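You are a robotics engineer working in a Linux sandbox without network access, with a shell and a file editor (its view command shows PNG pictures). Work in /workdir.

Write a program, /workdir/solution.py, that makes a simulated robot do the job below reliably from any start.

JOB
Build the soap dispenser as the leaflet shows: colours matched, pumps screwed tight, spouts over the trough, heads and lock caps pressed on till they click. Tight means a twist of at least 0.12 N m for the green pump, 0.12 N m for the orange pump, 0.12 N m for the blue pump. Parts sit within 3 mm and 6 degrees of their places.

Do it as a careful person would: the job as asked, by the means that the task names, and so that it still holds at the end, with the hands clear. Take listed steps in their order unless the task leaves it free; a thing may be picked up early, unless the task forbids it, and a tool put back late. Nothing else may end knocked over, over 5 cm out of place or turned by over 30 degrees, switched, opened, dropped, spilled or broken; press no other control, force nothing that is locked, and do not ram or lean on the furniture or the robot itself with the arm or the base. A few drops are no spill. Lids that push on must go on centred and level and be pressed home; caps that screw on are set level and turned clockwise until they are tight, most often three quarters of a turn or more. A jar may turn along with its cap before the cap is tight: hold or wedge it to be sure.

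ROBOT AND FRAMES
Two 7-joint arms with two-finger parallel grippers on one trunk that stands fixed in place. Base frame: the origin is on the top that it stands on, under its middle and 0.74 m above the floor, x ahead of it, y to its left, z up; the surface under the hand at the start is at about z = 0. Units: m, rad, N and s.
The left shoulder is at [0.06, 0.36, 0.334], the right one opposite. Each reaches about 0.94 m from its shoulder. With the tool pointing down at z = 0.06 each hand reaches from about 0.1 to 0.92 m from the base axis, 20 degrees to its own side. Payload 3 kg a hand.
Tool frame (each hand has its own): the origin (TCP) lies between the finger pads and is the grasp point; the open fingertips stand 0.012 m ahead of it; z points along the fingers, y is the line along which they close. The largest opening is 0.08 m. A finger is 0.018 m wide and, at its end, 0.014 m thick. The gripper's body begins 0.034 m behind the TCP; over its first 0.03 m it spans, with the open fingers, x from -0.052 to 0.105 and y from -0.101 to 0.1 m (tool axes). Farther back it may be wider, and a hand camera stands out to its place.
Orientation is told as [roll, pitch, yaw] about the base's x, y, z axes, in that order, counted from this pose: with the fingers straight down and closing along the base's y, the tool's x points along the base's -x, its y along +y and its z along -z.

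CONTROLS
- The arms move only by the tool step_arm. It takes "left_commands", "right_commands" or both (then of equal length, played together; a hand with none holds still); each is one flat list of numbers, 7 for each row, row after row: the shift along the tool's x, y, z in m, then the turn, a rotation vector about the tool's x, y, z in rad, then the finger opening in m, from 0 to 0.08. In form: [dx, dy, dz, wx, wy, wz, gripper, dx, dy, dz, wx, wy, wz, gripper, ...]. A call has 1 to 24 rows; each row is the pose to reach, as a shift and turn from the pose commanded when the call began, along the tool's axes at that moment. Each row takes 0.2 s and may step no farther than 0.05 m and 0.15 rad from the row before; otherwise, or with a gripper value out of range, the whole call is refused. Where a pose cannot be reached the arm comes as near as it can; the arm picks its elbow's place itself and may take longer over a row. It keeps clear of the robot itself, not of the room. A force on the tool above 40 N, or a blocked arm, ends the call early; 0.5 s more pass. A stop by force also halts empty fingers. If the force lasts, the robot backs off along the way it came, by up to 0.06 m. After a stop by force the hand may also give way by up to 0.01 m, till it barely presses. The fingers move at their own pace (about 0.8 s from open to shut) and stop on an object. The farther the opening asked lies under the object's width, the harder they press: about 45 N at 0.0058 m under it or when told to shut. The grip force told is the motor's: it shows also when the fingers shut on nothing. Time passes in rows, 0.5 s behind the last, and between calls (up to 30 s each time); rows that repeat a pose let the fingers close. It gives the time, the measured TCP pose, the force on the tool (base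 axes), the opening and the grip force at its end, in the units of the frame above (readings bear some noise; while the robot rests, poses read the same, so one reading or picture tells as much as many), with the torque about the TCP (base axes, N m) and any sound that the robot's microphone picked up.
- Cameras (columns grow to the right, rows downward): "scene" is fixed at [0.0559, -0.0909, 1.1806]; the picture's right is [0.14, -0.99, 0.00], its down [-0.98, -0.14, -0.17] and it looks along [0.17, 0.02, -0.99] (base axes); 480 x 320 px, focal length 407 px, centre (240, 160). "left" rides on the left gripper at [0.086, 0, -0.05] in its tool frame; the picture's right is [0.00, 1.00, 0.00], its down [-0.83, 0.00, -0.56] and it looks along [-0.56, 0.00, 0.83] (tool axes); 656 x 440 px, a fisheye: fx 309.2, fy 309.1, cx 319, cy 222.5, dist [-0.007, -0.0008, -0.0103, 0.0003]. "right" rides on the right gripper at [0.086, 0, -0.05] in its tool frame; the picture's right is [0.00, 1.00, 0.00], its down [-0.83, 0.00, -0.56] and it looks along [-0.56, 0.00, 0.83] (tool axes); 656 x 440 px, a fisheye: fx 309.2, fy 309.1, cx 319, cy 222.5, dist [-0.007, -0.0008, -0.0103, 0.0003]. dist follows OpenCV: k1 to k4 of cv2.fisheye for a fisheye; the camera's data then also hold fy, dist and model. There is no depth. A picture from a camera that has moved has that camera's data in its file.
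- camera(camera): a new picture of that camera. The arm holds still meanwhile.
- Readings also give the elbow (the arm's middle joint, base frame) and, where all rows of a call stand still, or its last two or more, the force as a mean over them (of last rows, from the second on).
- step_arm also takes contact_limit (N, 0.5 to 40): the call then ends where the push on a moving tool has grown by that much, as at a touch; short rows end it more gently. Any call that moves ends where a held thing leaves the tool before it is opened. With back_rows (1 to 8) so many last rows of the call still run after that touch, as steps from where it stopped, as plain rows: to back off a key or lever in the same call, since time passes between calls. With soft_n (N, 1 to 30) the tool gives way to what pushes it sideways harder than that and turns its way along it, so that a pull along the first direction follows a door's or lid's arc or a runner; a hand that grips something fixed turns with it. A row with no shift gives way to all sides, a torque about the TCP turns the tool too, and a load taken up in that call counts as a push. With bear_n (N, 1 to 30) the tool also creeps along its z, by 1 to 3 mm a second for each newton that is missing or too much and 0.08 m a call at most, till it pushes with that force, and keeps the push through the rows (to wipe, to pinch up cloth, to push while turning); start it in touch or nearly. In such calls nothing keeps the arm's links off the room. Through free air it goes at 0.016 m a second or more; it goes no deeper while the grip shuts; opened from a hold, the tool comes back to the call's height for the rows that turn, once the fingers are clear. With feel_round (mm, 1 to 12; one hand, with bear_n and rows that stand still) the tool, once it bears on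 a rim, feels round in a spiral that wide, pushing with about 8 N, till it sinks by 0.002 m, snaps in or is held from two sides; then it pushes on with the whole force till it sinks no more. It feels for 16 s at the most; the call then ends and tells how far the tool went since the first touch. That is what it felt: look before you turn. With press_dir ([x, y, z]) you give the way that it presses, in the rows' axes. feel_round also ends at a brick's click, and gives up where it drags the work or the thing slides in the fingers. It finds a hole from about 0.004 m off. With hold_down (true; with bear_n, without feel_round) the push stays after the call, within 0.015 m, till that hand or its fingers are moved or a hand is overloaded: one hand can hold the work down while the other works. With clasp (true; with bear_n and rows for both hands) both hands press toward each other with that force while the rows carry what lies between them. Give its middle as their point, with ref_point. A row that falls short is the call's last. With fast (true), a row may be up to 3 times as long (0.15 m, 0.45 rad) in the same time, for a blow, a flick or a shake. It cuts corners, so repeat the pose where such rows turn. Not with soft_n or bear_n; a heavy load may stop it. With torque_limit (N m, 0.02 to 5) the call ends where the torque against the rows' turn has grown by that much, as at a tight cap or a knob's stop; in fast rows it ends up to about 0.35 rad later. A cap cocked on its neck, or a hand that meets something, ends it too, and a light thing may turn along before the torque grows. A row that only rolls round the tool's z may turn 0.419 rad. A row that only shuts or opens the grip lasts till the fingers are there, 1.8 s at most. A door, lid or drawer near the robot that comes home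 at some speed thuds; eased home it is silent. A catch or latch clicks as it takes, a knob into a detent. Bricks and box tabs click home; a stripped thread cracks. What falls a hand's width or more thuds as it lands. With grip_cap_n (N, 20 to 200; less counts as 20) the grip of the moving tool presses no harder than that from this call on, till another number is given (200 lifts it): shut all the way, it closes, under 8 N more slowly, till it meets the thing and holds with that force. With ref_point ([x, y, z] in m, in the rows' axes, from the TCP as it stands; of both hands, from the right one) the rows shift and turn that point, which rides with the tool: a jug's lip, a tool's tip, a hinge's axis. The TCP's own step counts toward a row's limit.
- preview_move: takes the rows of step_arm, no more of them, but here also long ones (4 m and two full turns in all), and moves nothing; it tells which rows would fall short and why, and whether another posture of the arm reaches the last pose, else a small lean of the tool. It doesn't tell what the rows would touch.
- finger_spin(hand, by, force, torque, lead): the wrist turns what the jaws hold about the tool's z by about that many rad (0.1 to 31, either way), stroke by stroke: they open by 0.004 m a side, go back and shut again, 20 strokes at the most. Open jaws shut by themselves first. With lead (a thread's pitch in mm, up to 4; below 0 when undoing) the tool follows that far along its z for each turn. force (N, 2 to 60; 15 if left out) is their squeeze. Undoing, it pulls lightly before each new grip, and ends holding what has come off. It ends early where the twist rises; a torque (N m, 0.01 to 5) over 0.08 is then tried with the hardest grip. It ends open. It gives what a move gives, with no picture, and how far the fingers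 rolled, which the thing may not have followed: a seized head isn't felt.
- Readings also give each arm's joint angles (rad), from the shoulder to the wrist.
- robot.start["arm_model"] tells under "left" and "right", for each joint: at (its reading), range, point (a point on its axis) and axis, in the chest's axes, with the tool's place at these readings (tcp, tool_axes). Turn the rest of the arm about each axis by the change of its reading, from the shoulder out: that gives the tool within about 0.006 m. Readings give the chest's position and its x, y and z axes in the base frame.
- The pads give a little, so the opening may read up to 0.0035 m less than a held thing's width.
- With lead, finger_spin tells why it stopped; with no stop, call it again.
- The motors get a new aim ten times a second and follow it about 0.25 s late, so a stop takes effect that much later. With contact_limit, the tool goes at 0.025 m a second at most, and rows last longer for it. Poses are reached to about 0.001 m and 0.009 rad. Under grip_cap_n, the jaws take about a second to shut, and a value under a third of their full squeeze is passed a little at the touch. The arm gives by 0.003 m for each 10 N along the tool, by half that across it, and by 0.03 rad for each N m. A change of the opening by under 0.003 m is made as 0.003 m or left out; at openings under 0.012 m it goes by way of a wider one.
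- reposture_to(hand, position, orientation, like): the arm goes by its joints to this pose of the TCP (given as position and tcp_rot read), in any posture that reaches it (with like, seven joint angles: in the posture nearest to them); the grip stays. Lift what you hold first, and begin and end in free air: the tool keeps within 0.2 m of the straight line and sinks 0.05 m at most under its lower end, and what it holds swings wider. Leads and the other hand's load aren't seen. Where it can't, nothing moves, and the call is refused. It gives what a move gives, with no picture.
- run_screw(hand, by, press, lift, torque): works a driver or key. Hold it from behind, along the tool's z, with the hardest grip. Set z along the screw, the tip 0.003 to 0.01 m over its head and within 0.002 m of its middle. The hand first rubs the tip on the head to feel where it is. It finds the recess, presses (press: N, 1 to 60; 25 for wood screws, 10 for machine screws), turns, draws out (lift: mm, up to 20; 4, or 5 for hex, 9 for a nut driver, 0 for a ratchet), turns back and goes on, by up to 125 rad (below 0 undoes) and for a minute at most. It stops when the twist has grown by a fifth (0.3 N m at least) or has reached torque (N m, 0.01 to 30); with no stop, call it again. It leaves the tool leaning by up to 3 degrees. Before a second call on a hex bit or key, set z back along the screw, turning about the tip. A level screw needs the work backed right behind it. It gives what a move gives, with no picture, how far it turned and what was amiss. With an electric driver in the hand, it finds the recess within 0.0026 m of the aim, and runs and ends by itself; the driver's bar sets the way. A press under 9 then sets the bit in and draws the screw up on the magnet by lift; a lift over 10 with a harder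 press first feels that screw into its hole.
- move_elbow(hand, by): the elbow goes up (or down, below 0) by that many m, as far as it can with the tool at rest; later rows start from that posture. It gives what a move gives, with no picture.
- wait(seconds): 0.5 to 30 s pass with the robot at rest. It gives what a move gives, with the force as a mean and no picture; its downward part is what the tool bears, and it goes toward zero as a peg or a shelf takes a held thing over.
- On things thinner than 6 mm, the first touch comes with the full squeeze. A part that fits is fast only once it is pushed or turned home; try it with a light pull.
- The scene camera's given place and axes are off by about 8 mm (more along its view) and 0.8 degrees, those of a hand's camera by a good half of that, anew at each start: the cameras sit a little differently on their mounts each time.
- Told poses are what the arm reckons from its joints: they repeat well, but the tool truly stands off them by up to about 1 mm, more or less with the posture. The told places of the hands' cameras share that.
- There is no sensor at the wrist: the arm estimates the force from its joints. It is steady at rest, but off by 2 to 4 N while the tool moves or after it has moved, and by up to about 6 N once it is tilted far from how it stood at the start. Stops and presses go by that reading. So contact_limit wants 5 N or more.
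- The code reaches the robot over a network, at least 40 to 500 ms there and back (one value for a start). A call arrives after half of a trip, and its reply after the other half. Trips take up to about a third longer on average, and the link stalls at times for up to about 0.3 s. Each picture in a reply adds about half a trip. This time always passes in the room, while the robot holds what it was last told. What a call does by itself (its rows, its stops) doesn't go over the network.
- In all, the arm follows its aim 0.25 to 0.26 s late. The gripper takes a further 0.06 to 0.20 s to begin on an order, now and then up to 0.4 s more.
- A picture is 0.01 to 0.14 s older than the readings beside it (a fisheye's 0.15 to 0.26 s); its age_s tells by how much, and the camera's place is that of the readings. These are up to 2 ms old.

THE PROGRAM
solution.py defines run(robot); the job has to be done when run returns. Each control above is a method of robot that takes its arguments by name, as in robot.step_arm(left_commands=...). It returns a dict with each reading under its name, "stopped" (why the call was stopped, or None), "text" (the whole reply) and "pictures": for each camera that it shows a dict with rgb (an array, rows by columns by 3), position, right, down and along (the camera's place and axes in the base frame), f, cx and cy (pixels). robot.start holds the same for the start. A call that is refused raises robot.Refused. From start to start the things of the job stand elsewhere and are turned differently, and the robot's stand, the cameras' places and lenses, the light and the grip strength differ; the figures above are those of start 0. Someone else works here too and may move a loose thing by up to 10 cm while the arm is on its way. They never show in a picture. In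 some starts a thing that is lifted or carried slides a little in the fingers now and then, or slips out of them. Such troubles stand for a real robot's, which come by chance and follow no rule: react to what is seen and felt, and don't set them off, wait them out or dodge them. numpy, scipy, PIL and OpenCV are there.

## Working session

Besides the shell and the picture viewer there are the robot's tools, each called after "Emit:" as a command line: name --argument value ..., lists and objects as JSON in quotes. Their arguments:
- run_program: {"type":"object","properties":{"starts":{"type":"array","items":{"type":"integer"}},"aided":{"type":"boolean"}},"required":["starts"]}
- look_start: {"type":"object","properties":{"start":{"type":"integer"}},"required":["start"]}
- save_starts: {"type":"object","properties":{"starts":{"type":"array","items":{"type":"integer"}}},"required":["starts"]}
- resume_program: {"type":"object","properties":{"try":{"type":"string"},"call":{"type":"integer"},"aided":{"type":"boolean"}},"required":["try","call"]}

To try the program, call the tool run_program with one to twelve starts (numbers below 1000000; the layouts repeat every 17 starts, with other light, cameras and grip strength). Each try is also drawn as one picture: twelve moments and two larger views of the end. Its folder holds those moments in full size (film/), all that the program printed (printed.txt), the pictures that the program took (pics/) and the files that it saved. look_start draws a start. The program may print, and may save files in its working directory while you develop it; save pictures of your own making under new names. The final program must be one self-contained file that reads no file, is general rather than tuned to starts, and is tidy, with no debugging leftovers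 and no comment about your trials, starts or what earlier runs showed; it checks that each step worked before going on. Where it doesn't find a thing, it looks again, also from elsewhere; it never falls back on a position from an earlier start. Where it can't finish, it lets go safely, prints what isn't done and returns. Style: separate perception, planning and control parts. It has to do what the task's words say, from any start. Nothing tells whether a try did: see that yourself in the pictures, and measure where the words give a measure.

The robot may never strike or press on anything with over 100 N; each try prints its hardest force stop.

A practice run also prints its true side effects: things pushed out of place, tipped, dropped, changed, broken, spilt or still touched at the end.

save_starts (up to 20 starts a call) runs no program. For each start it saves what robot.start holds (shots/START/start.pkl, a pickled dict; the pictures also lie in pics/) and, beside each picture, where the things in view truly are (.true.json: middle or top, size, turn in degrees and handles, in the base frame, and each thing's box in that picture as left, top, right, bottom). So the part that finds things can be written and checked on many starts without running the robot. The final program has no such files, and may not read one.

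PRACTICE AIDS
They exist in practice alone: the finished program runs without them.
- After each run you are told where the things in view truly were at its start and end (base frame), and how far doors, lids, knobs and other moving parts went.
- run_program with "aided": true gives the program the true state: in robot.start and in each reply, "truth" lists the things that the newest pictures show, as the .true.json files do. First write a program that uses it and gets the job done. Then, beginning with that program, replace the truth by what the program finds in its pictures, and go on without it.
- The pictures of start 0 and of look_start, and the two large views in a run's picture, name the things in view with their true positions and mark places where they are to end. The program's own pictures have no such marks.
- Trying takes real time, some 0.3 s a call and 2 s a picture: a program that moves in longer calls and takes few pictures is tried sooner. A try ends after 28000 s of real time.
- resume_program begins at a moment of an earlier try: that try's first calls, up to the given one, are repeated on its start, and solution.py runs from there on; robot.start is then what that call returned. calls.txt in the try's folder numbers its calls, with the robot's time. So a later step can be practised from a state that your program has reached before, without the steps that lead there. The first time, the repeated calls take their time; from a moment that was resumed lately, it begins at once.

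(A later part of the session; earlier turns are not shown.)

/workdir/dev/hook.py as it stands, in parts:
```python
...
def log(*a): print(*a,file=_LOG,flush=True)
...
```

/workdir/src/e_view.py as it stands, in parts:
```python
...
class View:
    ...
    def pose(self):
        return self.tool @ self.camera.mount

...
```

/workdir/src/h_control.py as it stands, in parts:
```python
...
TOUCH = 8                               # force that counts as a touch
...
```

Emit:
run_program --starts '[34,35,36,37,38,39,40,41,42,43,44,45]' --aided true

```text
start 34: the program ran to its end; ended at 1311 s after 701 calls; force stops 0; side effects: none; picture: runs/029_start34/film.png
truly, at the start (base frame, m): dispenser stand middle [0.287, -0.115, 0.054], turned -98.0 degrees; green square bottle middle [0.342, 0.374, 0.051], turned -97.0 degrees; green name plate middle [0.235, 0.123, 0.022], turned -103.0 degrees; orange square bottle middle [0.157, 0.097, 0.051], turned 57.0 degrees; orange name plate middle [0.251, 0.191, 0.022], turned -103.0 degrees; blue square bottle middle [0.544, 0.278, 0.051], turned 27.0 degrees; blue name plate middle [0.267, 0.259, 0.022], turned -103.0 degrees; lock bar middle [0.42, -0.141, 0.015], turned -87.0 degrees; drip trough middle [0.419, 0.169, 0.009], turned -95.0 degrees; green pump middle [0.377, -0.501, 0.076], turned -84.0 degrees; green pump head middle [0.209, -0.626, 0.01], turned -15.0 degrees; orange pump middle [0.362, -0.362, 0.076], turned -84.0 degrees; orange pump head middle [0.466, -0.326, 0.01], turned 48.0 degrees; blue pump middle [0.369, -0.431, 0.076], turned -84.0 degrees; blue pump head middle [0.193, -0.505, 0.009], turned -110.0 degrees; lock cap middle [0.261, 0.046, 0.01], turned 110.0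 degrees
truly, at the end (base frame, m): dispenser stand middle [0.287, -0.115, 0.054], turned -98.0 degrees; green square bottle middle [0.342, 0.374, 0.051], turned -97.0 degrees; green name plate middle [0.286, -0.049, 0.026], turned 82.0 degrees; orange square bottle middle [0.157, 0.097, 0.051], turned 57.0 degrees; orange name plate middle [0.278, -0.114, 0.026], turned -98.0 degrees; blue square bottle middle [0.544, 0.278, 0.051], turned 27.0 degrees; blue name plate middle [0.289, 0.069, 0.002], turned 130.0 degrees; lock bar middle [0.581, 0.491, 0.003], turned -45.0 degrees; drip trough middle [0.419, 0.169, 0.009], turned -95.0 degrees; green pump middle [0.377, -0.501, 0.076], turned -84.0 degrees; green pump head middle [0.209, -0.626, 0.01], turned -15.0 degrees; orange pump middle [0.362, -0.362, 0.076], turned -84.0 degrees; orange pump head middle [0.466, -0.326, 0.01], turned 48.0 degrees; blue pump middle [0.369, -0.431, 0.076], turned -84.0 degrees; blue pump head middle [0.589, -0.573, 0.01], turned 20.0 degrees; lock cap middle [0.261, 0.046, 0.01], turned 110.0 degrees
blue name plate: the right arm was stopped on its way: stopped (right hand): the held thing left the tool; the commanded pose is now the measured one
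blue name plate: the blue name plate is not where it was
blue name plate: the blue name plate is not where it was
blue name plate: the blue name plate is not where it was
blue name plate: the blue name plate is not where it was
blue name plate: the blue name plate is not where it was
blue name plate: the blue name plate is not where it was
not done: blue name plate, trough, green bottle, orange bottle, blue bottle, lock bar, lock cap, lock cap, green pump, orange pump, blue pump, green pump head, orange pump head, blue pump head

start 35: the program ran to its end; ended at 1339 s after 697 calls; force stops 0; side effects: none; picture: runs/029_start35/film.png
truly, at the start (base frame, m): dispenser stand middle [0.262, 0.3, 0.054], turned -90.0 degrees; green square bottle middle [0.29, 0.499, 0.051], turned -82.0 degrees; green name plate middle [0.159, 0.501, 0.022], turned -88.0 degrees; orange square bottle middle [0.067, 0.619, 0.051], turned 82.0 degrees; orange name plate middle [0.157, 0.571, 0.022], turned -88.0 degrees; blue square bottle middle [0.334, 0.579, 0.051], turned -34.0 degrees; blue name plate middle [0.156, 0.641, 0.022], turned -88.0 degrees; lock bar middle [0.404, 0.255, 0.015], turned -94.0 degrees; drip trough middle [0.227, 0.612, 0.009], turned 94.0 degrees; green pump middle [0.309, -0.079, 0.076], turned -97.0 degrees; orange pump middle [0.327, 0.06, 0.076], turned -97.0 degrees; orange pump head middle [0.151, 0.123, 0.01], turned -7.0 degrees; blue pump middle [0.318, -0.009, 0.076], turned -97.0 degrees; blue pump head middle [0.456, -0.018, 0.01], turned -132.0 degrees; lock cap middle [0.398, 0.455, 0.01], turned -175.0 degrees; lock cap middle [0.275, 0.134, 0.01], turned -2.0 degrees
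truly, at the end (base frame, m): dispenser stand middle [0.24, 0.301, 0.054], turned -81.0 degrees; green square bottle middle [0.29, 0.499, 0.051], turned -82.0 degrees; green name plate middle [0.492, 0.742, 0.002], turned -83.0 degrees; orange square bottle middle [0.067, 0.619, 0.051], turned 82.0 degrees; orange name plate middle [0.157, 0.571, 0.022], turned -88.0 degrees; blue square bottle middle [0.351, 0.579, 0.051], turned -43.0 degrees; blue name plate middle [0.156, 0.641, 0.022], turned -88.0 degrees; lock bar middle [0.54, -0.192, 0.003], turned -135.0 degrees; drip trough middle [0.227, 0.612, 0.009], turned 94.0 degrees; green pump middle [0.309, -0.079, 0.076], turned -97.0 degrees; green pump head middle [0.026, 0.176, 0.01], turned 179.0 degrees; orange pump middle [0.327, 0.06, 0.076], turned -97.0 degrees; orange pump head middle [0.326, -0.338, 0.01], turned -135.0 degrees; blue pump middle [0.318, -0.009, 0.076], turned -97.0 degrees; blue pump head middle [0.456, -0.018, 0.01], turned -132.0 degrees; lock cap middle [0.398, 0.455, 0.01], turned -175.0 degrees
a view is left out: the left arm refuses its path: it found no way there; nothing moved
a view is left out: the left arm refuses its path: it found no way there; nothing moved
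green name plate: the stand is not where it was
a view is left out: the left arm was stopped on its way: stopped (left hand): the held thing left the tool; the commanded pose is now the measured one
green name plate: there is no room to set the green name plate down
green name plate: no hand can get at it
green name plate: no hand can get at it
a view is left out: the left arm finds no free path
green name plate: the left arm finds no free path
green name plate: no hand can get at it
a view is left out: the left arm finds no free path
green name plate: no hand can get at it
not done: green name plate, orange name plate, blue name plate, trough, green bottle, orange bottle, blue bottle, lock bar, lock cap, lock cap, green pump, orange pump, blue pump, green pump head, orange pump head, blue pump head

start 36: the program ran to its end; ended at 3002 s after 1582 calls; force stops 1, the hardest at 40 N; side effects: none; picture: runs/029_start36/film.png
truly, at the start (base frame, m): dispenser stand middle [0.318, -0.077, 0.054], turned -96.0 degrees; green name plate middle [0.239, 0.191, 0.022], turned -85.0 degrees; orange square bottle middle [0.391, 0.297, 0.051], turned -91.0 degrees; orange name plate middle [0.233, 0.261, 0.022], turned -85.0 degrees; blue square bottle middle [0.44, 0.411, 0.051], turned 47.0 degrees; blue name plate middle [0.227, 0.33, 0.022], turned -85.0 degrees; lock bar middle [0.453, -0.013, 0.015], turned -98.0 degrees; drip trough middle [0.318, 0.19, 0.009], turned -95.0 degrees; green pump middle [0.351, -0.428, 0.076], turned -94.0 degrees; green pump head middle [0.238, -0.399, 0.01], turned 174.0 degrees; orange pump middle [0.36, -0.288, 0.076], turned -94.0 degrees; orange pump head middle [0.216, -0.201, 0.01], turned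 -178.0 degrees; blue pump middle [0.356, -0.358, 0.076], turned -94.0 degrees; blue pump head middle [0.475, -0.247, 0.01], turned 147.0 degrees; dispenser leaflet middle [0.63, -0.055, 0.133], turned -88.0 degrees; bar rest middle [0.453, -0.013, 0.006], turned -98.0 degrees
truly, at the end (base frame, m): dispenser stand middle [0.318, -0.077, 0.054], turned -96.0 degrees; green square bottle middle [0.351, -0.013, 0.061], turned 84.0 degrees; green name plate middle [0.315, -0.011, 0.026], turned -96.0 degrees; orange square bottle middle [0.607, -0.315, 0.023], turned -58.0 degrees; orange name plate middle [0.308, -0.076, 0.026], turned -96.0 degrees; blue square bottle middle [0.338, -0.145, 0.061], turned -96.0 degrees; blue name plate middle [0.302, -0.141, 0.026], turned 84.0 degrees; lock bar middle [0.345, -0.08, 0.095], turned -96.0 degrees; drip trough middle [0.281, -0.072, 0.019], turned -96.0 degrees; green pump middle [0.351, -0.013, 0.086], turned -37.0 degrees; green pump head middle [0.238, -0.399, 0.01], turned 174.0 degrees; orange pump middle [0.343, -0.08, 0.084], turned 158.0 degrees; orange pump head middle [0.216, -0.201, 0.01], turned -178.0 degrees; blue pump middle [0.354, -0.36, 0.076], turned -91.0 degrees; blue pump head middle [0.475, -0.247, 0.01], turned 147.0 degrees; lock cap middle [0.333, -0.192, 0.108], turned -150.0 degrees
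orange pump: it turns without getting tight
orange pump: it turns without getting tight
orange pump: it turns without getting tight
orange pump: it turns without getting tight
orange pump: it turns without getting tight
orange pump: it turns without getting tight
orange pump: it turns without getting tight
not done: orange pump, blue pump, green pump head, orange pump head, blue pump head

start 37: the program ran to its end; ended at 851 s after 491 calls; force stops 0; side effects: none; picture: runs/029_start37/film.png
truly, at the start (base frame, m): dispenser stand middle [0.282, -0.279, 0.054], turned -93.0 degrees; green square bottle middle [0.531, 0.056, 0.051], turned -139.0 degrees; green name plate middle [0.115, -0.149, 0.022], turned -93.0 degrees; orange square bottle middle [0.361, -0.09, 0.051], turned 174.0 degrees; orange name plate middle [0.118, -0.079, 0.022], turned -93.0 degrees; blue square bottle middle [0.358, 0.2, 0.051], turned -36.0 degrees; blue name plate middle [0.122, -0.009, 0.022], turned -93.0 degrees; lock bar middle [0.441, -0.24, 0.015], turned -93.0 degrees; drip trough middle [0.273, -0.006, 0.009], turned -86.0 degrees; green pump middle [0.413, -0.576, 0.076], turned -88.0 degrees; green pump head middle [0.154, -0.658, 0.01], turned 154.0 degrees; orange pump middle [0.408, -0.437, 0.076], turned -88.0 degrees; orange pump head middle [0.188, -0.58, 0.01], turned 87.0 degrees; blue pump middle [0.411, -0.507, 0.076], turned -88.0 degrees; blue pump head middle [0.139, -0.465, 0.01], turned -23.0 degrees; lock cap middle [0.337, 0.01, 0.01], turned 163.0 degrees
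truly, at the end (base frame, m): dispenser stand middle [0.282, -0.279, 0.054], turned -93.0 degrees; green square bottle middle [0.531, 0.056, 0.051], turned -139.0 degrees; green name plate middle [0.115, -0.149, 0.022], turned -93.0 degrees; orange square bottle middle [0.361, -0.09, 0.051], turned 174.0 degrees; orange name plate middle [0.118, -0.079, 0.022], turned -93.0 degrees; blue square bottle middle [0.358, 0.2, 0.051], turned -36.0 degrees; blue name plate middle [0.122, -0.009, 0.022], turned -93.0 degrees; lock bar middle [0.441, -0.24, 0.015], turned -93.0 degrees; drip trough middle [0.273, -0.006, 0.009], turned -86.0 degrees; green pump middle [0.413, -0.576, 0.076], turned -88.0 degrees; green pump head middle [0.154, -0.658, 0.01], turned 154.0 degrees; orange pump middle [0.408, -0.437, 0.076], turned -88.0 degrees; orange pump head middle [0.188, -0.58, 0.01], turned 87.0 degrees; blue pump middle [0.411, -0.507, 0.076], turned -88.0 degrees; blue pump head middle [0.139, -0.465, 0.01], turned -23.0 degrees; lock cap middle [0.337, 0.01, 0.01], turned 163.0 degrees
green name plate: the left arm refuses its path: it found no way there; nothing moved
green name plate: the left arm refuses its path: it found no way there; nothing moved
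green name plate: the left arm refuses its path: it found no way there; nothing moved
green name plate: the left arm refuses its path: it found no way there; nothing moved
green name plate: the left arm refuses its path: it found no way there; nothing moved
green name plate: the left arm refuses its path: it found no way there; nothing moved
green name plate: the left arm refuses its path: it found no way there; nothing moved
not done: green name plate, orange name plate, blue name plate, trough, green bottle, orange bottle, blue bottle, lock bar, lock cap, lock cap, green pump, orange pump, blue pump, green pump head, orange pump head, blue pump head

start 38: the program ran to its end; ended at 1851 s after 987 calls; force stops 0; side effects: none; picture: runs/029_start38/film.png
truly, at the start (base frame, m): dispenser stand middle [0.333, -0.12, 0.054], turned 87.0 degrees; green square bottle middle [0.442, 0.119, 0.051], turned -21.0 degrees; green name plate middle [0.279, 0.116, 0.022], turned -71.0 degrees; orange square bottle middle [0.152, -0.136, 0.051], turned -18.0 degrees; orange name plate middle [0.256, 0.182, 0.022], turned -71.0 degrees; blue square bottle middle [0.17, -0.013, 0.051], turned -176.0 degrees; blue name plate middle [0.233, 0.248, 0.022], turned -71.0 degrees; lock bar middle [0.476, -0.129, 0.015], turned -95.0 degrees; drip trough middle [0.369, 0.199, 0.009], turned -86.0 degrees; green pump middle [0.42, -0.498, 0.076], turned -128.0 degrees; green pump head middle [0.231, -0.307, 0.01], turned -102.0 degrees; orange pump middle [0.506, -0.387, 0.076], turned -128.0 degrees; orange pump head middle [0.283, -0.597, 0.01], turned 100.0 degrees; blue pump middle [0.463, -0.443, 0.076], turned -128.0 degrees; blue pump head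 middle [0.417, -0.637, 0.01], turned 106.0 degrees; lock cap middle [0.13, -0.243, 0.01], turned -62.0 degrees
truly, at the end (base frame, m): dispenser stand middle [0.333, -0.12, 0.054], turned 87.0 degrees; green square bottle middle [0.303, -0.184, 0.061], turned -3.0 degrees; green name plate middle [0.339, -0.186, 0.026], turned -93.0 degrees; orange square bottle middle [0.307, -0.118, 0.061], turned -3.0 degrees; orange name plate middle [0.342, -0.12, 0.026], turned -93.0 degrees; blue square bottle middle [0.31, -0.052, 0.061], turned -93.0 degrees; blue name plate middle [0.345, -0.054, 0.026], turned -92.0 degrees; lock bar middle [0.307, -0.119, 0.095], turned -92.0 degrees; drip trough middle [0.369, -0.122, 0.019], turned -93.0 degrees; green pump middle [0.303, -0.184, 0.086], turned -36.0 degrees; green pump head middle [0.323, -0.185, 0.136], turned 87.0 degrees; orange pump middle [0.307, -0.118, 0.086], turned -11.0 degrees; orange pump head middle [0.327, -0.117, 0.136], turned 95.0 degrees; blue pump middle [0.31, -0.052, 0.086], turned -63.0 degrees; blue pump head middle [0.33, -0.053, 0.136], turned 87.0 degrees; lock cap middle [0.311, -0.006, 0.108], turned -138.0 degrees
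green name plate: something is in the way
lock bar: something is in the way
lock bar: it does not go into its seat
the dispenser is built

start 39: the program ran to its end; ended at 2151 s after 1102 calls; force stops 0; side effects: none; picture: runs/029_start39/film.png
truly, at the start (base frame, m): dispenser stand middle [0.204, -0.088, 0.054], turned -61.0 degrees; green square bottle middle [0.392, 0.218, 0.051], turned 84.0 degrees; green name plate middle [0.21, 0.159, 0.022], turned -91.0 degrees; orange square bottle middle [0.348, 0.117, 0.051], turned 59.0 degrees; orange name plate middle [0.21, 0.229, 0.022], turned -91.0 degrees; blue square bottle middle [0.511, 0.249, 0.051], turned 176.0 degrees; blue name plate middle [0.211, 0.299, 0.022], turned -91.0 degrees; lock bar middle [0.427, -0.059, 0.015], turned -72.0 degrees; drip trough middle [0.276, 0.33, 0.009], turned -92.0 degrees; green pump middle [0.384, -0.428, 0.076], turned -84.0 degrees; green pump head middle [0.228, -0.413, 0.018], turned 7.0 degrees; orange pump middle [0.369, -0.289, 0.076], turned -84.0 degrees; orange pump head middle [0.377, -0.51, 0.01], turned 82.0 degrees; blue pump middle [0.376, -0.359, 0.076], turned -84.0 degrees; blue pump head middle [0.487, -0.315, 0.01], turned -133.0 degrees; lock cap middle [0.16, 0.088, 0.01], turned -108.0 degrees
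truly, at the end (base frame, m): dispenser stand middle [0.204, -0.088, 0.054], turned -61.0 degrees; green square bottle middle [0.195, -0.018, 0.061], turned -61.0 degrees; green name plate middle [0.163, -0.034, 0.026], turned -61.0 degrees; orange square bottle middle [0.226, -0.075, 0.061], turned 29.0 degrees; orange name plate middle [0.195, -0.092, 0.026], turned 119.0 degrees; blue square bottle middle [0.359, -0.102, 0.023], turned -24.0 degrees; blue name plate middle [0.228, -0.15, 0.026], turned 120.0 degrees; lock bar middle [0.427, -0.059, 0.015], turned -72.0 degrees; drip trough middle [0.173, -0.106, 0.021], turned 119.0 degrees; green pump middle [0.384, -0.428, 0.076], turned -84.0 degrees; green pump head middle [0.228, -0.413, 0.018], turned 7.0 degrees; orange pump middle [0.369, -0.289, 0.076], turned -84.0 degrees; orange pump head middle [0.377, -0.51, 0.01], turned 82.0 degrees; blue pump middle [0.376, -0.359, 0.076], turned -84.0 degrees; blue pump head middle [0.487, -0.315, 0.01], turned -133.0 degrees; lock cap middle [0.16, 0.088, 0.01], turned -108.0 degrees
trough: it does not go into its seat
a view is left out: the right arm was stopped on its way: stopped (right hand): the held thing left the tool; the commanded pose is now the measured one
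trough: it has slipped out
trough: the stand is not where it was
trough: the stand is not where it was
lock bar: something is in the way
lock bar: something is in the way
lock bar: something is in the way
lock bar: something is in the way
lock bar: something is in the way
lock bar: something is in the way
lock bar: something is in the way
not done: lock bar, lock cap, lock cap, green pump, orange pump, blue pump, green pump head, orange pump head, blue pump head

start 40: the program ran to its end; ended at 1290 s after 756 calls; force stops 0; side effects: none; picture: runs/029_start40/film.png
truly, at the start (base frame, m): dispenser stand middle [0.324, 0.302, 0.054], turned -96.0 degrees; green square bottle middle [0.262, 0.508, 0.051], turned -171.0 degrees; green name plate middle [0.233, 0.627, 0.022], turned -93.0 degrees; orange square bottle middle [0.377, 0.571, 0.051], turned 98.0 degrees; orange name plate middle [0.236, 0.697, 0.022], turned -93.0 degrees; blue square bottle middle [0.444, 0.622, 0.051], turned -174.0 degrees; blue name plate middle [0.239, 0.766, 0.022], turned -93.0 degrees; lock bar middle [0.477, 0.299, 0.015], turned -93.0 degrees; drip trough middle [0.314, 0.659, 0.009], turned -88.0 degrees; green pump middle [0.385, -0.038, 0.076], turned -83.0 degrees; green pump head middle [0.563, 0.035, 0.01], turned -71.0 degrees; orange pump middle [0.369, 0.101, 0.076], turned -83.0 degrees; orange pump head middle [0.13, 0.064, 0.01], turned 45.0 degrees; blue pump middle [0.377, 0.032, 0.076], turned -83.0 degrees; blue pump head middle [0.256, -0.104, 0.01], turned -76.0 degrees; lock cap middle [0.436, 0.492, 0.01], turned -122.0 degrees
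truly, at the end (base frame, m): dispenser stand middle [0.323, 0.303, 0.054], turned -95.0 degrees; green square bottle middle [0.262, 0.508, 0.051], turned -171.0 degrees; green name plate middle [0.32, 0.37, 0.026], turned 84.0 degrees; orange square bottle middle [0.377, 0.571, 0.051], turned 98.0 degrees; orange name plate middle [0.313, 0.304, 0.026], turned -95.0 degrees; blue square bottle middle [0.444, 0.622, 0.051], turned -174.0 degrees; blue name plate middle [0.484, 0.874, 0.002], turned -177.0 degrees; lock bar middle [0.5, -0.212, 0.003], turned -135.0 degrees; drip trough middle [0.314, 0.659, 0.009], turned -88.0 degrees; green pump middle [0.385, -0.038, 0.076], turned -83.0 degrees; green pump head middle [0.563, 0.035, 0.01], turned -71.0 degrees; orange pump middle [0.369, 0.101, 0.076], turned -83.0 degrees; orange pump head middle [0.13, 0.064, 0.01], turned 45.0 degrees; blue pump middle [0.377, 0.032, 0.076], turned -83.0 degrees; blue pump head middle [0.256, -0.104, 0.01], turned -76.0 degrees; lock cap middle [0.436, 0.492, 0.01], turned -122.0 degrees
a view is left out: the left arm refuses its path: it found no way there; nothing moved
blue name plate: the left arm refuses its path: it found no way there; nothing moved
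a view is left out: the left arm was stopped on its way: stopped (left hand): the held thing left the tool; the commanded pose is now the measured one
blue name plate: the left arm refuses its path: it found no way there; nothing moved
blue name plate: the blue name plate is not where it was
blue name plate: the blue name plate is not where it was
blue name plate: the blue name plate is not where it was
blue name plate: the blue name plate is not where it was
blue name plate: the blue name plate is not where it was
not done: blue name plate, trough, green bottle, orange bottle, blue bottle, lock bar, lock cap, lock cap, green pump, orange pump, blue pump, green pump head, orange pump head, blue pump head

start 41: the program ran to its end; ended at 1788 s after 1091 calls; force stops 0; side effects: none; picture: runs/029_start41/film.png
truly, at the start (base frame, m): dispenser stand middle [0.287, -0.059, 0.054], turned -83.0 degrees; green square bottle middle [0.421, 0.222, 0.051], turned -165.0 degrees; green name plate middle [0.285, 0.132, 0.022], turned -100.0 degrees; orange square bottle middle [0.424, 0.108, 0.051], turned -32.0 degrees; orange name plate middle [0.296, 0.201, 0.022], turned -100.0 degrees; blue square bottle middle [0.022, 0.102, 0.051], turned -167.0 degrees; blue name plate middle [0.308, 0.27, 0.022], turned -100.0 degrees; lock bar middle [0.415, -0.134, 0.015], turned -90.0 degrees; drip trough middle [0.117, 0.024, 0.009], turned 75.0 degrees; green pump middle [0.437, -0.493, 0.076], turned -91.0 degrees; green pump head middle [0.177, -0.121, 0.01], turned 173.0 degrees; orange pump middle [0.44, -0.353, 0.076], turned -91.0 degrees; orange pump head middle [0.085, -0.166, 0.01], turned -132.0 degrees; blue pump middle [0.438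, -0.423, 0.076], turned -91.0 degrees; blue pump head middle [0.269, -0.591, 0.01], turned -145.0 degrees; lock cap middle [0.362, -0.283, 0.01], turned 172.0 degrees
truly, at the end (base frame, m): dispenser stand middle [0.287, -0.059, 0.054], turned -83.0 degrees; green square bottle middle [0.305, 0.009, 0.061], turned -173.0 degrees; green name plate middle [0.27, 0.006, 0.026], turned -83.0 degrees; orange square bottle middle [0.313, -0.057, 0.061], turned 7.0 degrees; orange name plate middle [0.278, -0.06, 0.026], turned 97.0 degrees; blue square bottle middle [0.321, -0.122, 0.061], turned 97.0 degrees; blue name plate middle [0.285, -0.125, 0.026], turned -83.0 degrees; lock bar middle [0.721, 0.253, 0.119], turned -30.0 degrees; drip trough middle [0.251, -0.063, 0.019], turned -84.0 degrees; green pump middle [0.437, -0.493, 0.076], turned -91.0 degrees; green pump head middle [0.481, 0.26, 0.01], turned 90.0 degrees; orange pump middle [0.44, -0.353, 0.076], turned -91.0 degrees; orange pump head middle [0.406, 0.434, 0.01], turned -136.0 degrees; blue pump middle [0.438, -0.423, 0.076], turned -91.0 degrees; blue pump head middle [0.269, -0.591, 0.01], turned -145.0 degrees; lock cap middle [0.362, -0.283, 0.01], turned 172.0 degrees
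green name plate: the left arm was stopped on its way: stopped (left hand): the held thing left the tool; the commanded pose is now the measured one
blue bottle: the left arm finds no free path
lock bar: the lock bar is not where it was
lock bar: no hand can get at it
lock bar: the lock bar is not where it was
lock bar: the lock bar is not where it was
lock bar: the lock bar is not where it was
lock bar: the lock bar is not where it was
lock bar: the lock bar is not where it was
not done: lock bar, lock cap, lock cap, green pump, orange pump, blue pump, green pump head, orange pump head, blue pump head

start 42: the program ran to its end; ended at 2506 s after 1365 calls; force stops 1, the hardest at 40 N; side effects: none; picture: runs/029_start42/film.png
truly, at the start (base frame, m): dispenser stand middle [0.285, -0.265, 0.054], turned -96.0 degrees; green square bottle middle [0.468, -0.093, 0.051], turned 82.0 degrees; green name plate middle [0.265, 0.014, 0.022], turned -101.0 degrees; orange square bottle middle [0.569, 0.103, 0.051], turned 46.0 degrees; orange name plate middle [0.278, 0.082, 0.022], turned -101.0 degrees; blue square bottle middle [0.368, 0.181, 0.051], turned -99.0 degrees; blue name plate middle [0.291, 0.151, 0.022], turned -101.0 degrees; lock bar middle [0.455, -0.261, 0.015], turned -91.0 degrees; drip trough middle [0.48, 0.012, 0.009], turned 174.0 degrees; green pump middle [0.401, -0.637, 0.076], turned -85.0 degrees; green pump head middle [0.113, -0.55, 0.01], turned 47.0 degrees; orange pump middle [0.389, -0.498, 0.076], turned -85.0 degrees; orange pump head middle [0.165, -0.72, 0.01], turned -65.0 degrees; blue pump middle [0.395, -0.567, 0.076], turned -85.0 degrees; blue pump head middle [0.107, -0.22, 0.01], turned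 -156.0 degrees; lock cap middle [0.391, -0.359, 0.01], turned -69.0 degrees
truly, at the end (base frame, m): dispenser stand middle [0.285, -0.265, 0.054], turned -96.0 degrees; green square bottle middle [0.318, -0.202, 0.061], turned 174.0 degrees; green name plate middle [0.283, -0.199, 0.026], turned -96.0 degrees; orange square bottle middle [0.156, -0.241, 0.023], turned 180.0 degrees; orange name plate middle [0.277, -0.264, 0.026], turned -96.0 degrees; blue square bottle middle [0.304, -0.334, 0.061], turned -98.0 degrees; blue name plate middle [0.268, -0.329, 0.026], turned 84.0 degrees; lock bar middle [0.312, -0.269, 0.095], turned -96.0 degrees; drip trough middle [0.248, -0.261, 0.019], turned 84.0 degrees; green pump middle [0.318, -0.202, 0.086], turned -17.0 degrees; green pump head middle [0.298, -0.2, 0.136], turned -95.0 degrees; orange pump middle [0.316, -0.271, 0.084], turned -82.0 degrees; orange pump head middle [0.231, -0.244, 0.034], turned -10.0 degrees; blue pump middle [0.304, -0.334, 0.086], turned -58.0 degrees; blue pump head middle [0.107, -0.22, 0.01], turned -156.0 degrees; lock cap middle [0.299, -0.38, 0.108], turned -105.0 degrees
blue bottle: something is in the way
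lock cap: the stand is not where it was
orange pump head: the orange pump head is not where it was
orange pump head: it is not on its seat
a view is left out: the left arm refuses its path: it found no way there; nothing moved
orange pump head: something is in the way
orange pump head: something is in the way
orange pump head: something is in the way
orange pump head: the right arm refuses its path: it found no way there; nothing moved
orange pump head: no hand can get at it
not done: orange pump head, blue pump head

start 43: the program ran to its end; ended at 1789 s after 1059 calls; force stops 0; side effects: none; picture: runs/029_start43/film.png
truly, at the start (base frame, m): dispenser stand middle [0.327, 0.226, 0.054], turned -93.0 degrees; green square bottle middle [0.559, 0.633, 0.051], turned 45.0 degrees; green name plate middle [0.206, 0.404, 0.022], turned -84.0 degrees; orange square bottle middle [0.175, 0.225, 0.051], turned 139.0 degrees; orange name plate middle [0.199, 0.474, 0.022], turned -84.0 degrees; blue square bottle middle [0.443, 0.628, 0.051], turned 27.0 degrees; blue name plate middle [0.192, 0.543, 0.022], turned -84.0 degrees; lock bar middle [0.455, 0.248, 0.015], turned -86.0 degrees; drip trough middle [0.324, 0.587, 0.009], turned 103.0 degrees; green pump middle [0.373, -0.169, 0.076], turned -85.0 degrees; green pump head middle [0.196, -0.093, 0.01], turned 134.0 degrees; orange pump middle [0.361, -0.029, 0.076], turned -85.0 degrees; orange pump head middle [0.455, 0.006, 0.01], turned -28.0 degrees; blue pump middle [0.367, -0.099, 0.076], turned -85.0 degrees; blue pump head middle [0.151, 0.099, 0.01], turned -49.0 degrees; lock cap middle [0.167, 0.61, 0.01], turned 133.0 degrees
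truly, at the end (base frame, m): dispenser stand middle [0.326, 0.225, 0.054], turned -93.0 degrees; green square bottle middle [0.357, 0.29, 0.061], turned -93.0 degrees; green name plate middle [0.321, 0.293, 0.026], turned 87.0 degrees; orange square bottle middle [0.353, 0.224, 0.061], turned 87.0 degrees; orange name plate middle [0.317, 0.225, 0.026], turned 87.0 degrees; blue square bottle middle [0.349, 0.159, 0.061], turned 177.0 degrees; blue name plate middle [0.313, 0.16, 0.026], turned -94.0 degrees; lock bar middle [0.352, 0.224, 0.095], turned -93.0 degrees; drip trough middle [0.289, 0.228, 0.019], turned 87.0 degrees; green pump middle [0.357, 0.29, 0.086], turned -43.0 degrees; green pump head middle [0.337, 0.291, 0.136], turned -93.0 degrees; orange pump middle [0.353, 0.224, 0.086], turned -63.0 degrees; orange pump head middle [0.333, 0.225, 0.136], turned -93.0 degrees; blue pump middle [0.349, 0.159, 0.086], turned -104.0 degrees; blue pump head middle [0.329, 0.16, 0.136], turned -93.0 degrees; lock cap middle [0.359, 0.337, 0.108], turned 83.0 degrees
green name plate: the left arm was stopped on its way: stopped (left hand): the held thing left the tool; the commanded pose is now the measured one
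orange name plate: something is in the way
blue pump head: it does not click home
blue pump head: it does not click home
the dispenser is built

start 44: the program ran to its end; ended at 1137 s after 772 calls; force stops 0; side effects: none; picture: runs/029_start44/film.png
truly, at the start (base frame, m): dispenser stand middle [0.318, -0.13, 0.054], turned -93.0 degrees; green square bottle middle [0.399, 0.172, 0.051], turned -15.0 degrees; green name plate middle [0.191, 0.104, 0.022], turned -57.0 degrees; orange square bottle middle [0.42, 0.087, 0.051], turned 73.0 degrees; orange name plate middle [0.152, 0.163, 0.022], turned -57.0 degrees; blue square bottle middle [0.158, -0.057, 0.051], turned -91.0 degrees; blue name plate middle [0.114, 0.221, 0.022], turned -57.0 degrees; lock bar middle [0.461, -0.153, 0.015], turned -98.0 degrees; drip trough middle [0.299, 0.139, 0.009], turned -64.0 degrees; green pump middle [0.35, -0.568, 0.076], turned -96.0 degrees; green pump head middle [0.191, -0.393, 0.01], turned -51.0 degrees; orange pump middle [0.364, -0.429, 0.076], turned -96.0 degrees; orange pump head middle [0.175, -0.249, 0.01], turned -87.0 degrees; blue pump middle [0.357, -0.499, 0.076], turned -96.0 degrees; blue pump head middle [0.354, -0.332, 0.01], turned -31.0 degrees; lock cap middle [0.242, -0.32, 0.01], turned -107.0 degrees
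truly, at the end (base frame, m): dispenser stand middle [0.318, -0.13, 0.054], turned -93.0 degrees; green square bottle middle [0.347, -0.065, 0.061], turned -2.0 degrees; green name plate middle [0.312, -0.063, 0.026], turned -93.0 degrees; orange square bottle middle [0.345, -0.131, 0.061], turned 87.0 degrees; orange name plate middle [0.31, -0.13, 0.026], turned -93.0 degrees; blue square bottle middle [0.342, -0.197, 0.061], turned -3.0 degrees; blue name plate middle [0.305, -0.196, 0.026], turned 87.0 degrees; lock bar middle [0.396, -0.121, 0.009], turned -92.0 degrees; drip trough middle [0.281, -0.128, 0.019], turned 87.0 degrees; green pump middle [0.35, -0.568, 0.076], turned -96.0 degrees; green pump head middle [0.191, -0.393, 0.01], turned -51.0 degrees; orange pump middle [0.364, -0.429, 0.076], turned -96.0 degrees; orange pump head middle [0.175, -0.249, 0.01], turned -87.0 degrees; blue pump middle [0.357, -0.499, 0.076], turned -96.0 degrees; blue pump head middle [0.356, 0.185, 0.01], turned 135.0 degrees; lock cap middle [0.242, -0.32, 0.01], turned -107.0 degrees
green name plate: the left arm was stopped on its way: stopped (left hand): the held thing left the tool; the commanded pose is now the measured one
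lock bar: it does not go into its seat
a view is left out: the left arm was stopped on its way: stopped (left hand): the held thing left the tool; the commanded pose is now the measured one
lock bar: it has slipped out
lock bar: it does not go into its seat
lock bar: the stand is not where it was
lock bar: the left arm was stopped on its way: stopped (left hand): the held thing left the tool; the commanded pose is now the measured one
lock bar: no hand can get at it
lock bar: no hand can get at it
not done: lock bar, lock cap, lock cap, green pump, orange pump, blue pump, green pump head, orange pump head, blue pump head

start 45: the program ran to its end; ended at 1017 s after 597 calls; force stops 0; side effects: none; picture: runs/029_start45/film.png
truly, at the start (base frame, m): dispenser stand middle [0.335, -0.043, 0.054], turned -90.0 degrees; green square bottle middle [0.438, 0.453, 0.051], turned -146.0 degrees; green name plate middle [0.205, 0.188, 0.022], turned -100.0 degrees; orange square bottle middle [0.341, 0.188, 0.051], turned -162.0 degrees; orange name plate middle [0.217, 0.257, 0.022], turned -100.0 degrees; blue square bottle middle [0.424, 0.139, 0.051], turned -164.0 degrees; blue name plate middle [0.229, 0.326, 0.022], turned -100.0 degrees; lock bar middle [0.459, -0.055, 0.015], turned -87.0 degrees; drip trough middle [0.127, 0.101, 0.009], turned 90.0 degrees; green pump middle [0.379, -0.442, 0.076], turned -113.0 degrees; green pump head middle [0.124, -0.164, 0.01], turned -82.0 degrees; orange pump middle [0.432, -0.313, 0.076], turned -113.0 degrees; orange pump head middle [0.233, -0.364, 0.008], turned -137.0 degrees; blue pump middle [0.406, -0.378, 0.076], turned -113.0 degrees; blue pump head middle [0.195, -0.26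, 0.01], turned 10.0 degrees; lock cap middle [0.195, -0.037, 0.01], turned -126.0 degrees
truly, at the end (base frame, m): dispenser stand middle [0.335, -0.043, 0.054], turned -90.0 degrees; green square bottle middle [0.438, 0.453, 0.051], turned -146.0 degrees; green name plate middle [0.205, 0.188, 0.022], turned -100.0 degrees; orange square bottle middle [0.341, 0.188, 0.051], turned -162.0 degrees; orange name plate middle [0.217, 0.257, 0.022], turned -100.0 degrees; blue square bottle middle [0.424, 0.139, 0.051], turned -164.0 degrees; blue name plate middle [0.229, 0.326, 0.022], turned -100.0 degrees; lock bar middle [0.466, -0.057, 0.015], turned -87.0 degrees; drip trough middle [0.127, 0.101, 0.009], turned 90.0 degrees; green pump middle [0.379, -0.442, 0.076], turned -113.0 degrees; green pump head middle [0.124, -0.164, 0.01], turned -82.0 degrees; orange pump middle [0.432, -0.313, 0.076], turned -113.0 degrees; orange pump head middle [0.233, -0.364, 0.008], turned -137.0 degrees; blue pump middle [0.406, -0.378, 0.076], turned -113.0 degrees; blue pump head middle [0.195, -0.26, 0.01], turned 10.0 degrees; lock cap middle [0.195, -0.037, 0.01], turned -126.0 degrees
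green name plate: the fingers missed it
green name plate: something is in the way
green name plate: the fingers missed it
green name plate: something is in the way
green name plate: something is in the way
green name plate: something is in the way
green name plate: something is in the way
not done: green name plate, orange name plate, blue name plate, trough, green bottle, orange bottle, blue bottle, lock bar, lock cap, lock cap, green pump, orange pump, blue pump, green pump head, orange pump head, blue pump head
```

```bash
cd /workdir
cat > lg.sh <<'E'
#!/bin/sh
# lg.sh run from-pattern count
grep -v '^     fit\|^   miss' runs/$1/log.txt | sed 's/stopped in row [0-9]* (\(left\|right\) hand): the force on the tool changed.*/TOUCH/; s/; the commanded pose.*//; s/left_\|right_//g' | grep -m${5:-1} -B${3:-0} -A${4:-20} -- "$2" | cut -c1-${W:-200}
E
chmod +x lg.sh; ./lg.sh 029_start36 "take orange bottle" 0 32; ./lg.sh 029_start42 "take orange bottle" 0 26;  ./lg.sh 029_start39 "take blue bottle" 0 22
```

```text
== t=513.5 cpu=75 take orange bottle right grip#0 0.0+0.1+0.2 
       orange bottle True T[-0.2, 0.8, 1.4] yaw-0.9 tilt0/0
       orange bottle True T[-0.2, 0.5, 1.4] yaw-0.7 tilt0/0
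   took True w=0.0457
   hand v60 before T[0.2, -0.3, 1.5] yaw0.0 tilt0/0 after T[-0.4, -0.5, 2.2] yaw-0.1 tilt0/1 d=[1.0 0.3 -0.8|0.1 -0.5 0.1]
       stand True T[-1.0, 0.5, 0.5] yaw0.0 tilt0/0
   hand v61 before T[-0.3, -0.2, 1.7] yaw-0.1 tilt1/0 after T[-0.6, 0.3, 2.0] yaw-0.1 tilt1/1 d=[0.2 -0.9 -0.2|-0.5 0.1 0.1]
       stand True T[-1.3, 0.5, 0.1] yaw-0.2 tilt0/0
     t=552.4 z=83.1 F=[ 1.4  1.  -1.3] Tz=0.07 w=0.0457  stopped in row 8 (right hand): the force on the tool passed its limit at 40 N (the readings are from after the stop)
   touch [1.6 0.1 -2.7|-0.1 -0.4 0.2]
   seated [1.6 0.1 -2.7|-0.1 -0.4 0.2] fast=False
== t=557.3 cpu=77 take blue bottle left grip#0 0.0+0.2+0.1 
       blue bottle True T[-0.1, 0.3, 0.4] yaw-0.1 tilt0/0
       blue bottle True T[-0.1, 0.4, 0.4] yaw-0.2 tilt0/0
   took True w=0.046
   hand v64 before T[-0.7, 0.4, 0.5] yaw-0.3 tilt0/0 after T[-1.5, 0.3, 1.3] yaw-0.1 tilt0/1 d=[1.4 -0.0 -0.7|-0.1 -0.7 -0.2]
       stand True T[0.4, 0.7, -0.1] yaw-0.3 tilt0/0
     t=595.2 z=110.8 F=[-1.7  1.3  1.2] Tz=0.21 w=0.046 thud, thud  
   ** v65 orange square bottle [ 0.381 -0.343  0.633] -> [ 0.607 -0.315  0.023] yaw -180.0->-58.0 tilt 90
   hand v65 before T[-1.4, -0.4, 1.4] yaw-0.2 tilt1/0 after T[-2.1, -0.6, 1.6] yaw-0.1 tilt1/0 d=[0.9 0.4 -0.1|0.2 -0.3 -0.1]
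       stand True T[0.6, 0.8, 0.6] yaw-0.2 tilt0/0
     t=599.5 z=103.7 F=[-3.5  0.   2.1] Tz=0.25 w=0.046  TOUCH
   touch [-0.3 0.3 18.1|-0.2 -0.0 -0.2]
     t=605.2 z=84.0 F=[-2.9  1.1  0.9] Tz=-0.13 w=0.046  stopped in row 5 (left hand): it sank and bears again, or is held from two sides
     feel: clock: 605.2 position: [0.3382, -0.1466, 0.084] tcp_rot: [0.0, -0.002, -1.679] contact_force: [-2.9, 1.1, 0.9] mean force: [-2.6, 0.99, 7.03] torque: [-0.2, -0.28, -0.13] gripper_width: 0.0
   seated [4.1 1.4 -1.6|0.1 -1.0 -0.7] fast=False
== t=610.6 cpu=79 take lock bar right grip#0 0.0+0.3+0.2 
       lock bar True T[1.7, -0.6, -0.7] yaw0.3 tilt0/0
       lock bar True T[1.7, -0.6, -0.4] yaw0.2 tilt0/0
   took True w=0.0454
   hand v68 before T[1.4, 0.2, -0.5] yaw0.7 tilt0/0 after T[1.7, 0.1, -0.3] yaw0.5 tilt0/0 d=[-0.2 0.1 -0.2|0.1 -0.2 0.3]
       stand True T[-0.6, -0.8, 1.0] yaw0.9 tilt0/0
   hand v70 before T[1.9, -0.2, -0.2] yaw-0.0 tilt0/0 after T[2.0, -0.2, -0.1] yaw-0.0 tilt0/0 d=[-0.0 -0.0 -0.0|0.0 -0.0 -0.0]
== t=382.9 cpu=66 take orange bottle left grip#0 0.0+0.1+0.1 
       orange bottle True T[0.2, 0.1, 0.1] yaw0.5 tilt0/0
       orange bottle True T[0.2, 0.3, 0.2] yaw0.4 tilt0/0
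   took True w=0.0457
   hand v55 before T[0.1, 0.7, -0.0] yaw0.1 tilt0/0 after T[-1.6, 0.5, 2.0] yaw0.0 tilt0/1 d=[1.6 0.5 -2.1|0.4 0.1 0.1]
       stand True T[0.3, 1.1, 0.3] yaw0.1 tilt0/0
   hand v56 before T[-1.9, 0.6, 2.1] yaw0.0 tilt0/0 after T[-2.0, 0.5, 2.1] yaw-0.1 tilt0/0 d=[0.4 0.2 0.1|0.1 -0.3 0.1]
       stand True T[0.8, 1.5, 1.2] yaw0.2 tilt0/0
     t=412.7 z=103.5 F=[ 1.  -0.3 -0.4] Tz=0.32 w=0.0457  TOUCH
   touch [0.4 0.7 18.1|0.1 0.2 0.4]
     t=415.8 z=83.7 F=[ 2.3 -0.9  1.1] Tz=0.16 w=0.0457  stopped in row 5 (left hand): it sank and bears again, or is held from two sides
     feel: clock: 415.8 position: [0.3106, -0.2683, 0.0837] tcp_rot: [-0.005, 0.004, -1.684] contact_force: [2.3, -0.9, 1.1] mean force: [0.85, -1.14, 3.77] torque: [0.05, 0.31, 0.16] gripper_width: 0
   seated [3.2 0.8 -1.7|0.2 0.1 -0.1] fast=False
== t=420.1 cpu=68 take blue bottle left grip#0 0.0+0.3+0.1 
       blue bottle True T[-0.9, 0.5, 0.3] yaw0.4 tilt0/0
     t=430.4 z=175.6 F=[0.3 0.9 0.9] Tz=0.22 w=0.0557  stopped in row 7 (left hand): the force on the tool passed its limit at 40 N (the readings are from after the stop)
!! blue bottle: something is in the way
   ** v58 orange square bottle [0.352 0.184 0.186] -> [0.346 0.343 0.524] yaw -8.0->90.0 tilt 31
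   ** v59 orange square bottle [0.346 0.343 0.524] -> [0.382 0.344 0.633] yaw 90.0->90.0 tilt 0
     t=449.1 z=264.8 F=[-0.1  0.6  0.9] Tz=0.20 w=0.0797 thud  
   ** v62 orange square bottle [0.382 0.343 0.633] -> [ 0.155 -0.238  0.023] yaw 90.0->-172.0 tilt 90
locate 2 12 doubt ['blue pump head'] moved []
locate 3 14 doubt ['blue pump head'] moved []
locate 4 16 doubt [] moved []
== t=521.8 cpu=101 take blue bottle left grip#1 0.3+0.2+0.6 
       blue bottle True T[-0.8, 0.4, 0.4] yaw0.3 tilt0/0
       blue bottle True T[-0.4, 0.3, 0.8] yaw0.1 tilt0/0
== t=1077.6 cpu=217 take blue bottle left grip#0 0.0+0.1+0.1 
       blue bottle True T[-0.1, -0.0, 0.3] yaw-0.4 tilt0/0
       blue bottle True T[-0.1, -0.0, -0.0] yaw-0.3 tilt0/0
   took True w=0.0456
   hand v132 before T[-0.4, -0.2, -0.4] yaw0.3 tilt0/0 after T[-0.7, 0.0, -0.4] yaw0.4 tilt0/0 d=[0.7 -0.3 -0.0|-0.1 -0.5 -0.1]
       stand True T[0.9, 0.1, 0.3] yaw-0.4 tilt0/0
   hand v133 before T[-0.2, -0.6, 0.5] yaw0.4 tilt0/0 after T[-0.3, -0.6, 0.6] yaw0.2 tilt0/1 d=[0.3 -0.3 -0.1|-0.3 -0.2 0.2]
       stand True T[0.8, 0.7, 1.3] yaw-0.7 tilt0/0
     t=1112.5 z=84.1 F=[-1.3 -1.   0.6] Tz=-0.28 w=0.0456  TOUCH
   touch [1.6 0.0 0.8|0.0 -0.4 -0.2]
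   seated [1.6 0.0 0.8|0.0 -0.4 -0.2] fast=False
== t=1117.1 cpu=219 take lock bar left grip#0 0.0+0.1+0.1 
       lock bar True T[-1.0, 0.1, -1.2] yaw-0.2 tilt0/0
       lock bar True T[-0.9, 0.1, -1.1] yaw-0.2 tilt0/0
     t=1132.6 z=58.3 F=[-0.2  0.3  1. ] Tz=-0.19 w=0.0556  TOUCH
!! lock bar: something is in the way
locate 14 12 doubt ['stand'] moved ['lock cap[160.5 86.5 1.2|0.0 0.0 0.0]']
locate 15 14 doubt [] moved []
== t=1226.9 cpu=258 take lock bar left grip#2 0.3+0.2+0.1 
       lock bar True T[1.2, -0.2, -1.2] yaw-0.2 tilt0/0
       lock bar True T[1.2, -0.1, -1.0] yaw-0.3 tilt0/0
     t=1258.4 z=59.8 F=[-1.1  0.6  2.2] Tz=-0.08 w=0.0556  TOUCH
!! lock bar: something is in the way
```

```bash
cd /workdir && cat t29.py && python t29.py runs/029_start42 56 57 58 59
```

```text
from lib import *
run=sys.argv[1]; ims=[]
for n in sys.argv[2:]:
    v,w=lv(run,int(n)); im=cv2.resize(bright(v)[::-1,::-1],None,fx=0.75,fy=0.75,interpolation=cv2.INTER_AREA); cv2.putText(im,n,(3,16),0,0.6,(0,255,255)); ims.append(im)
sheet(ims,3)
```

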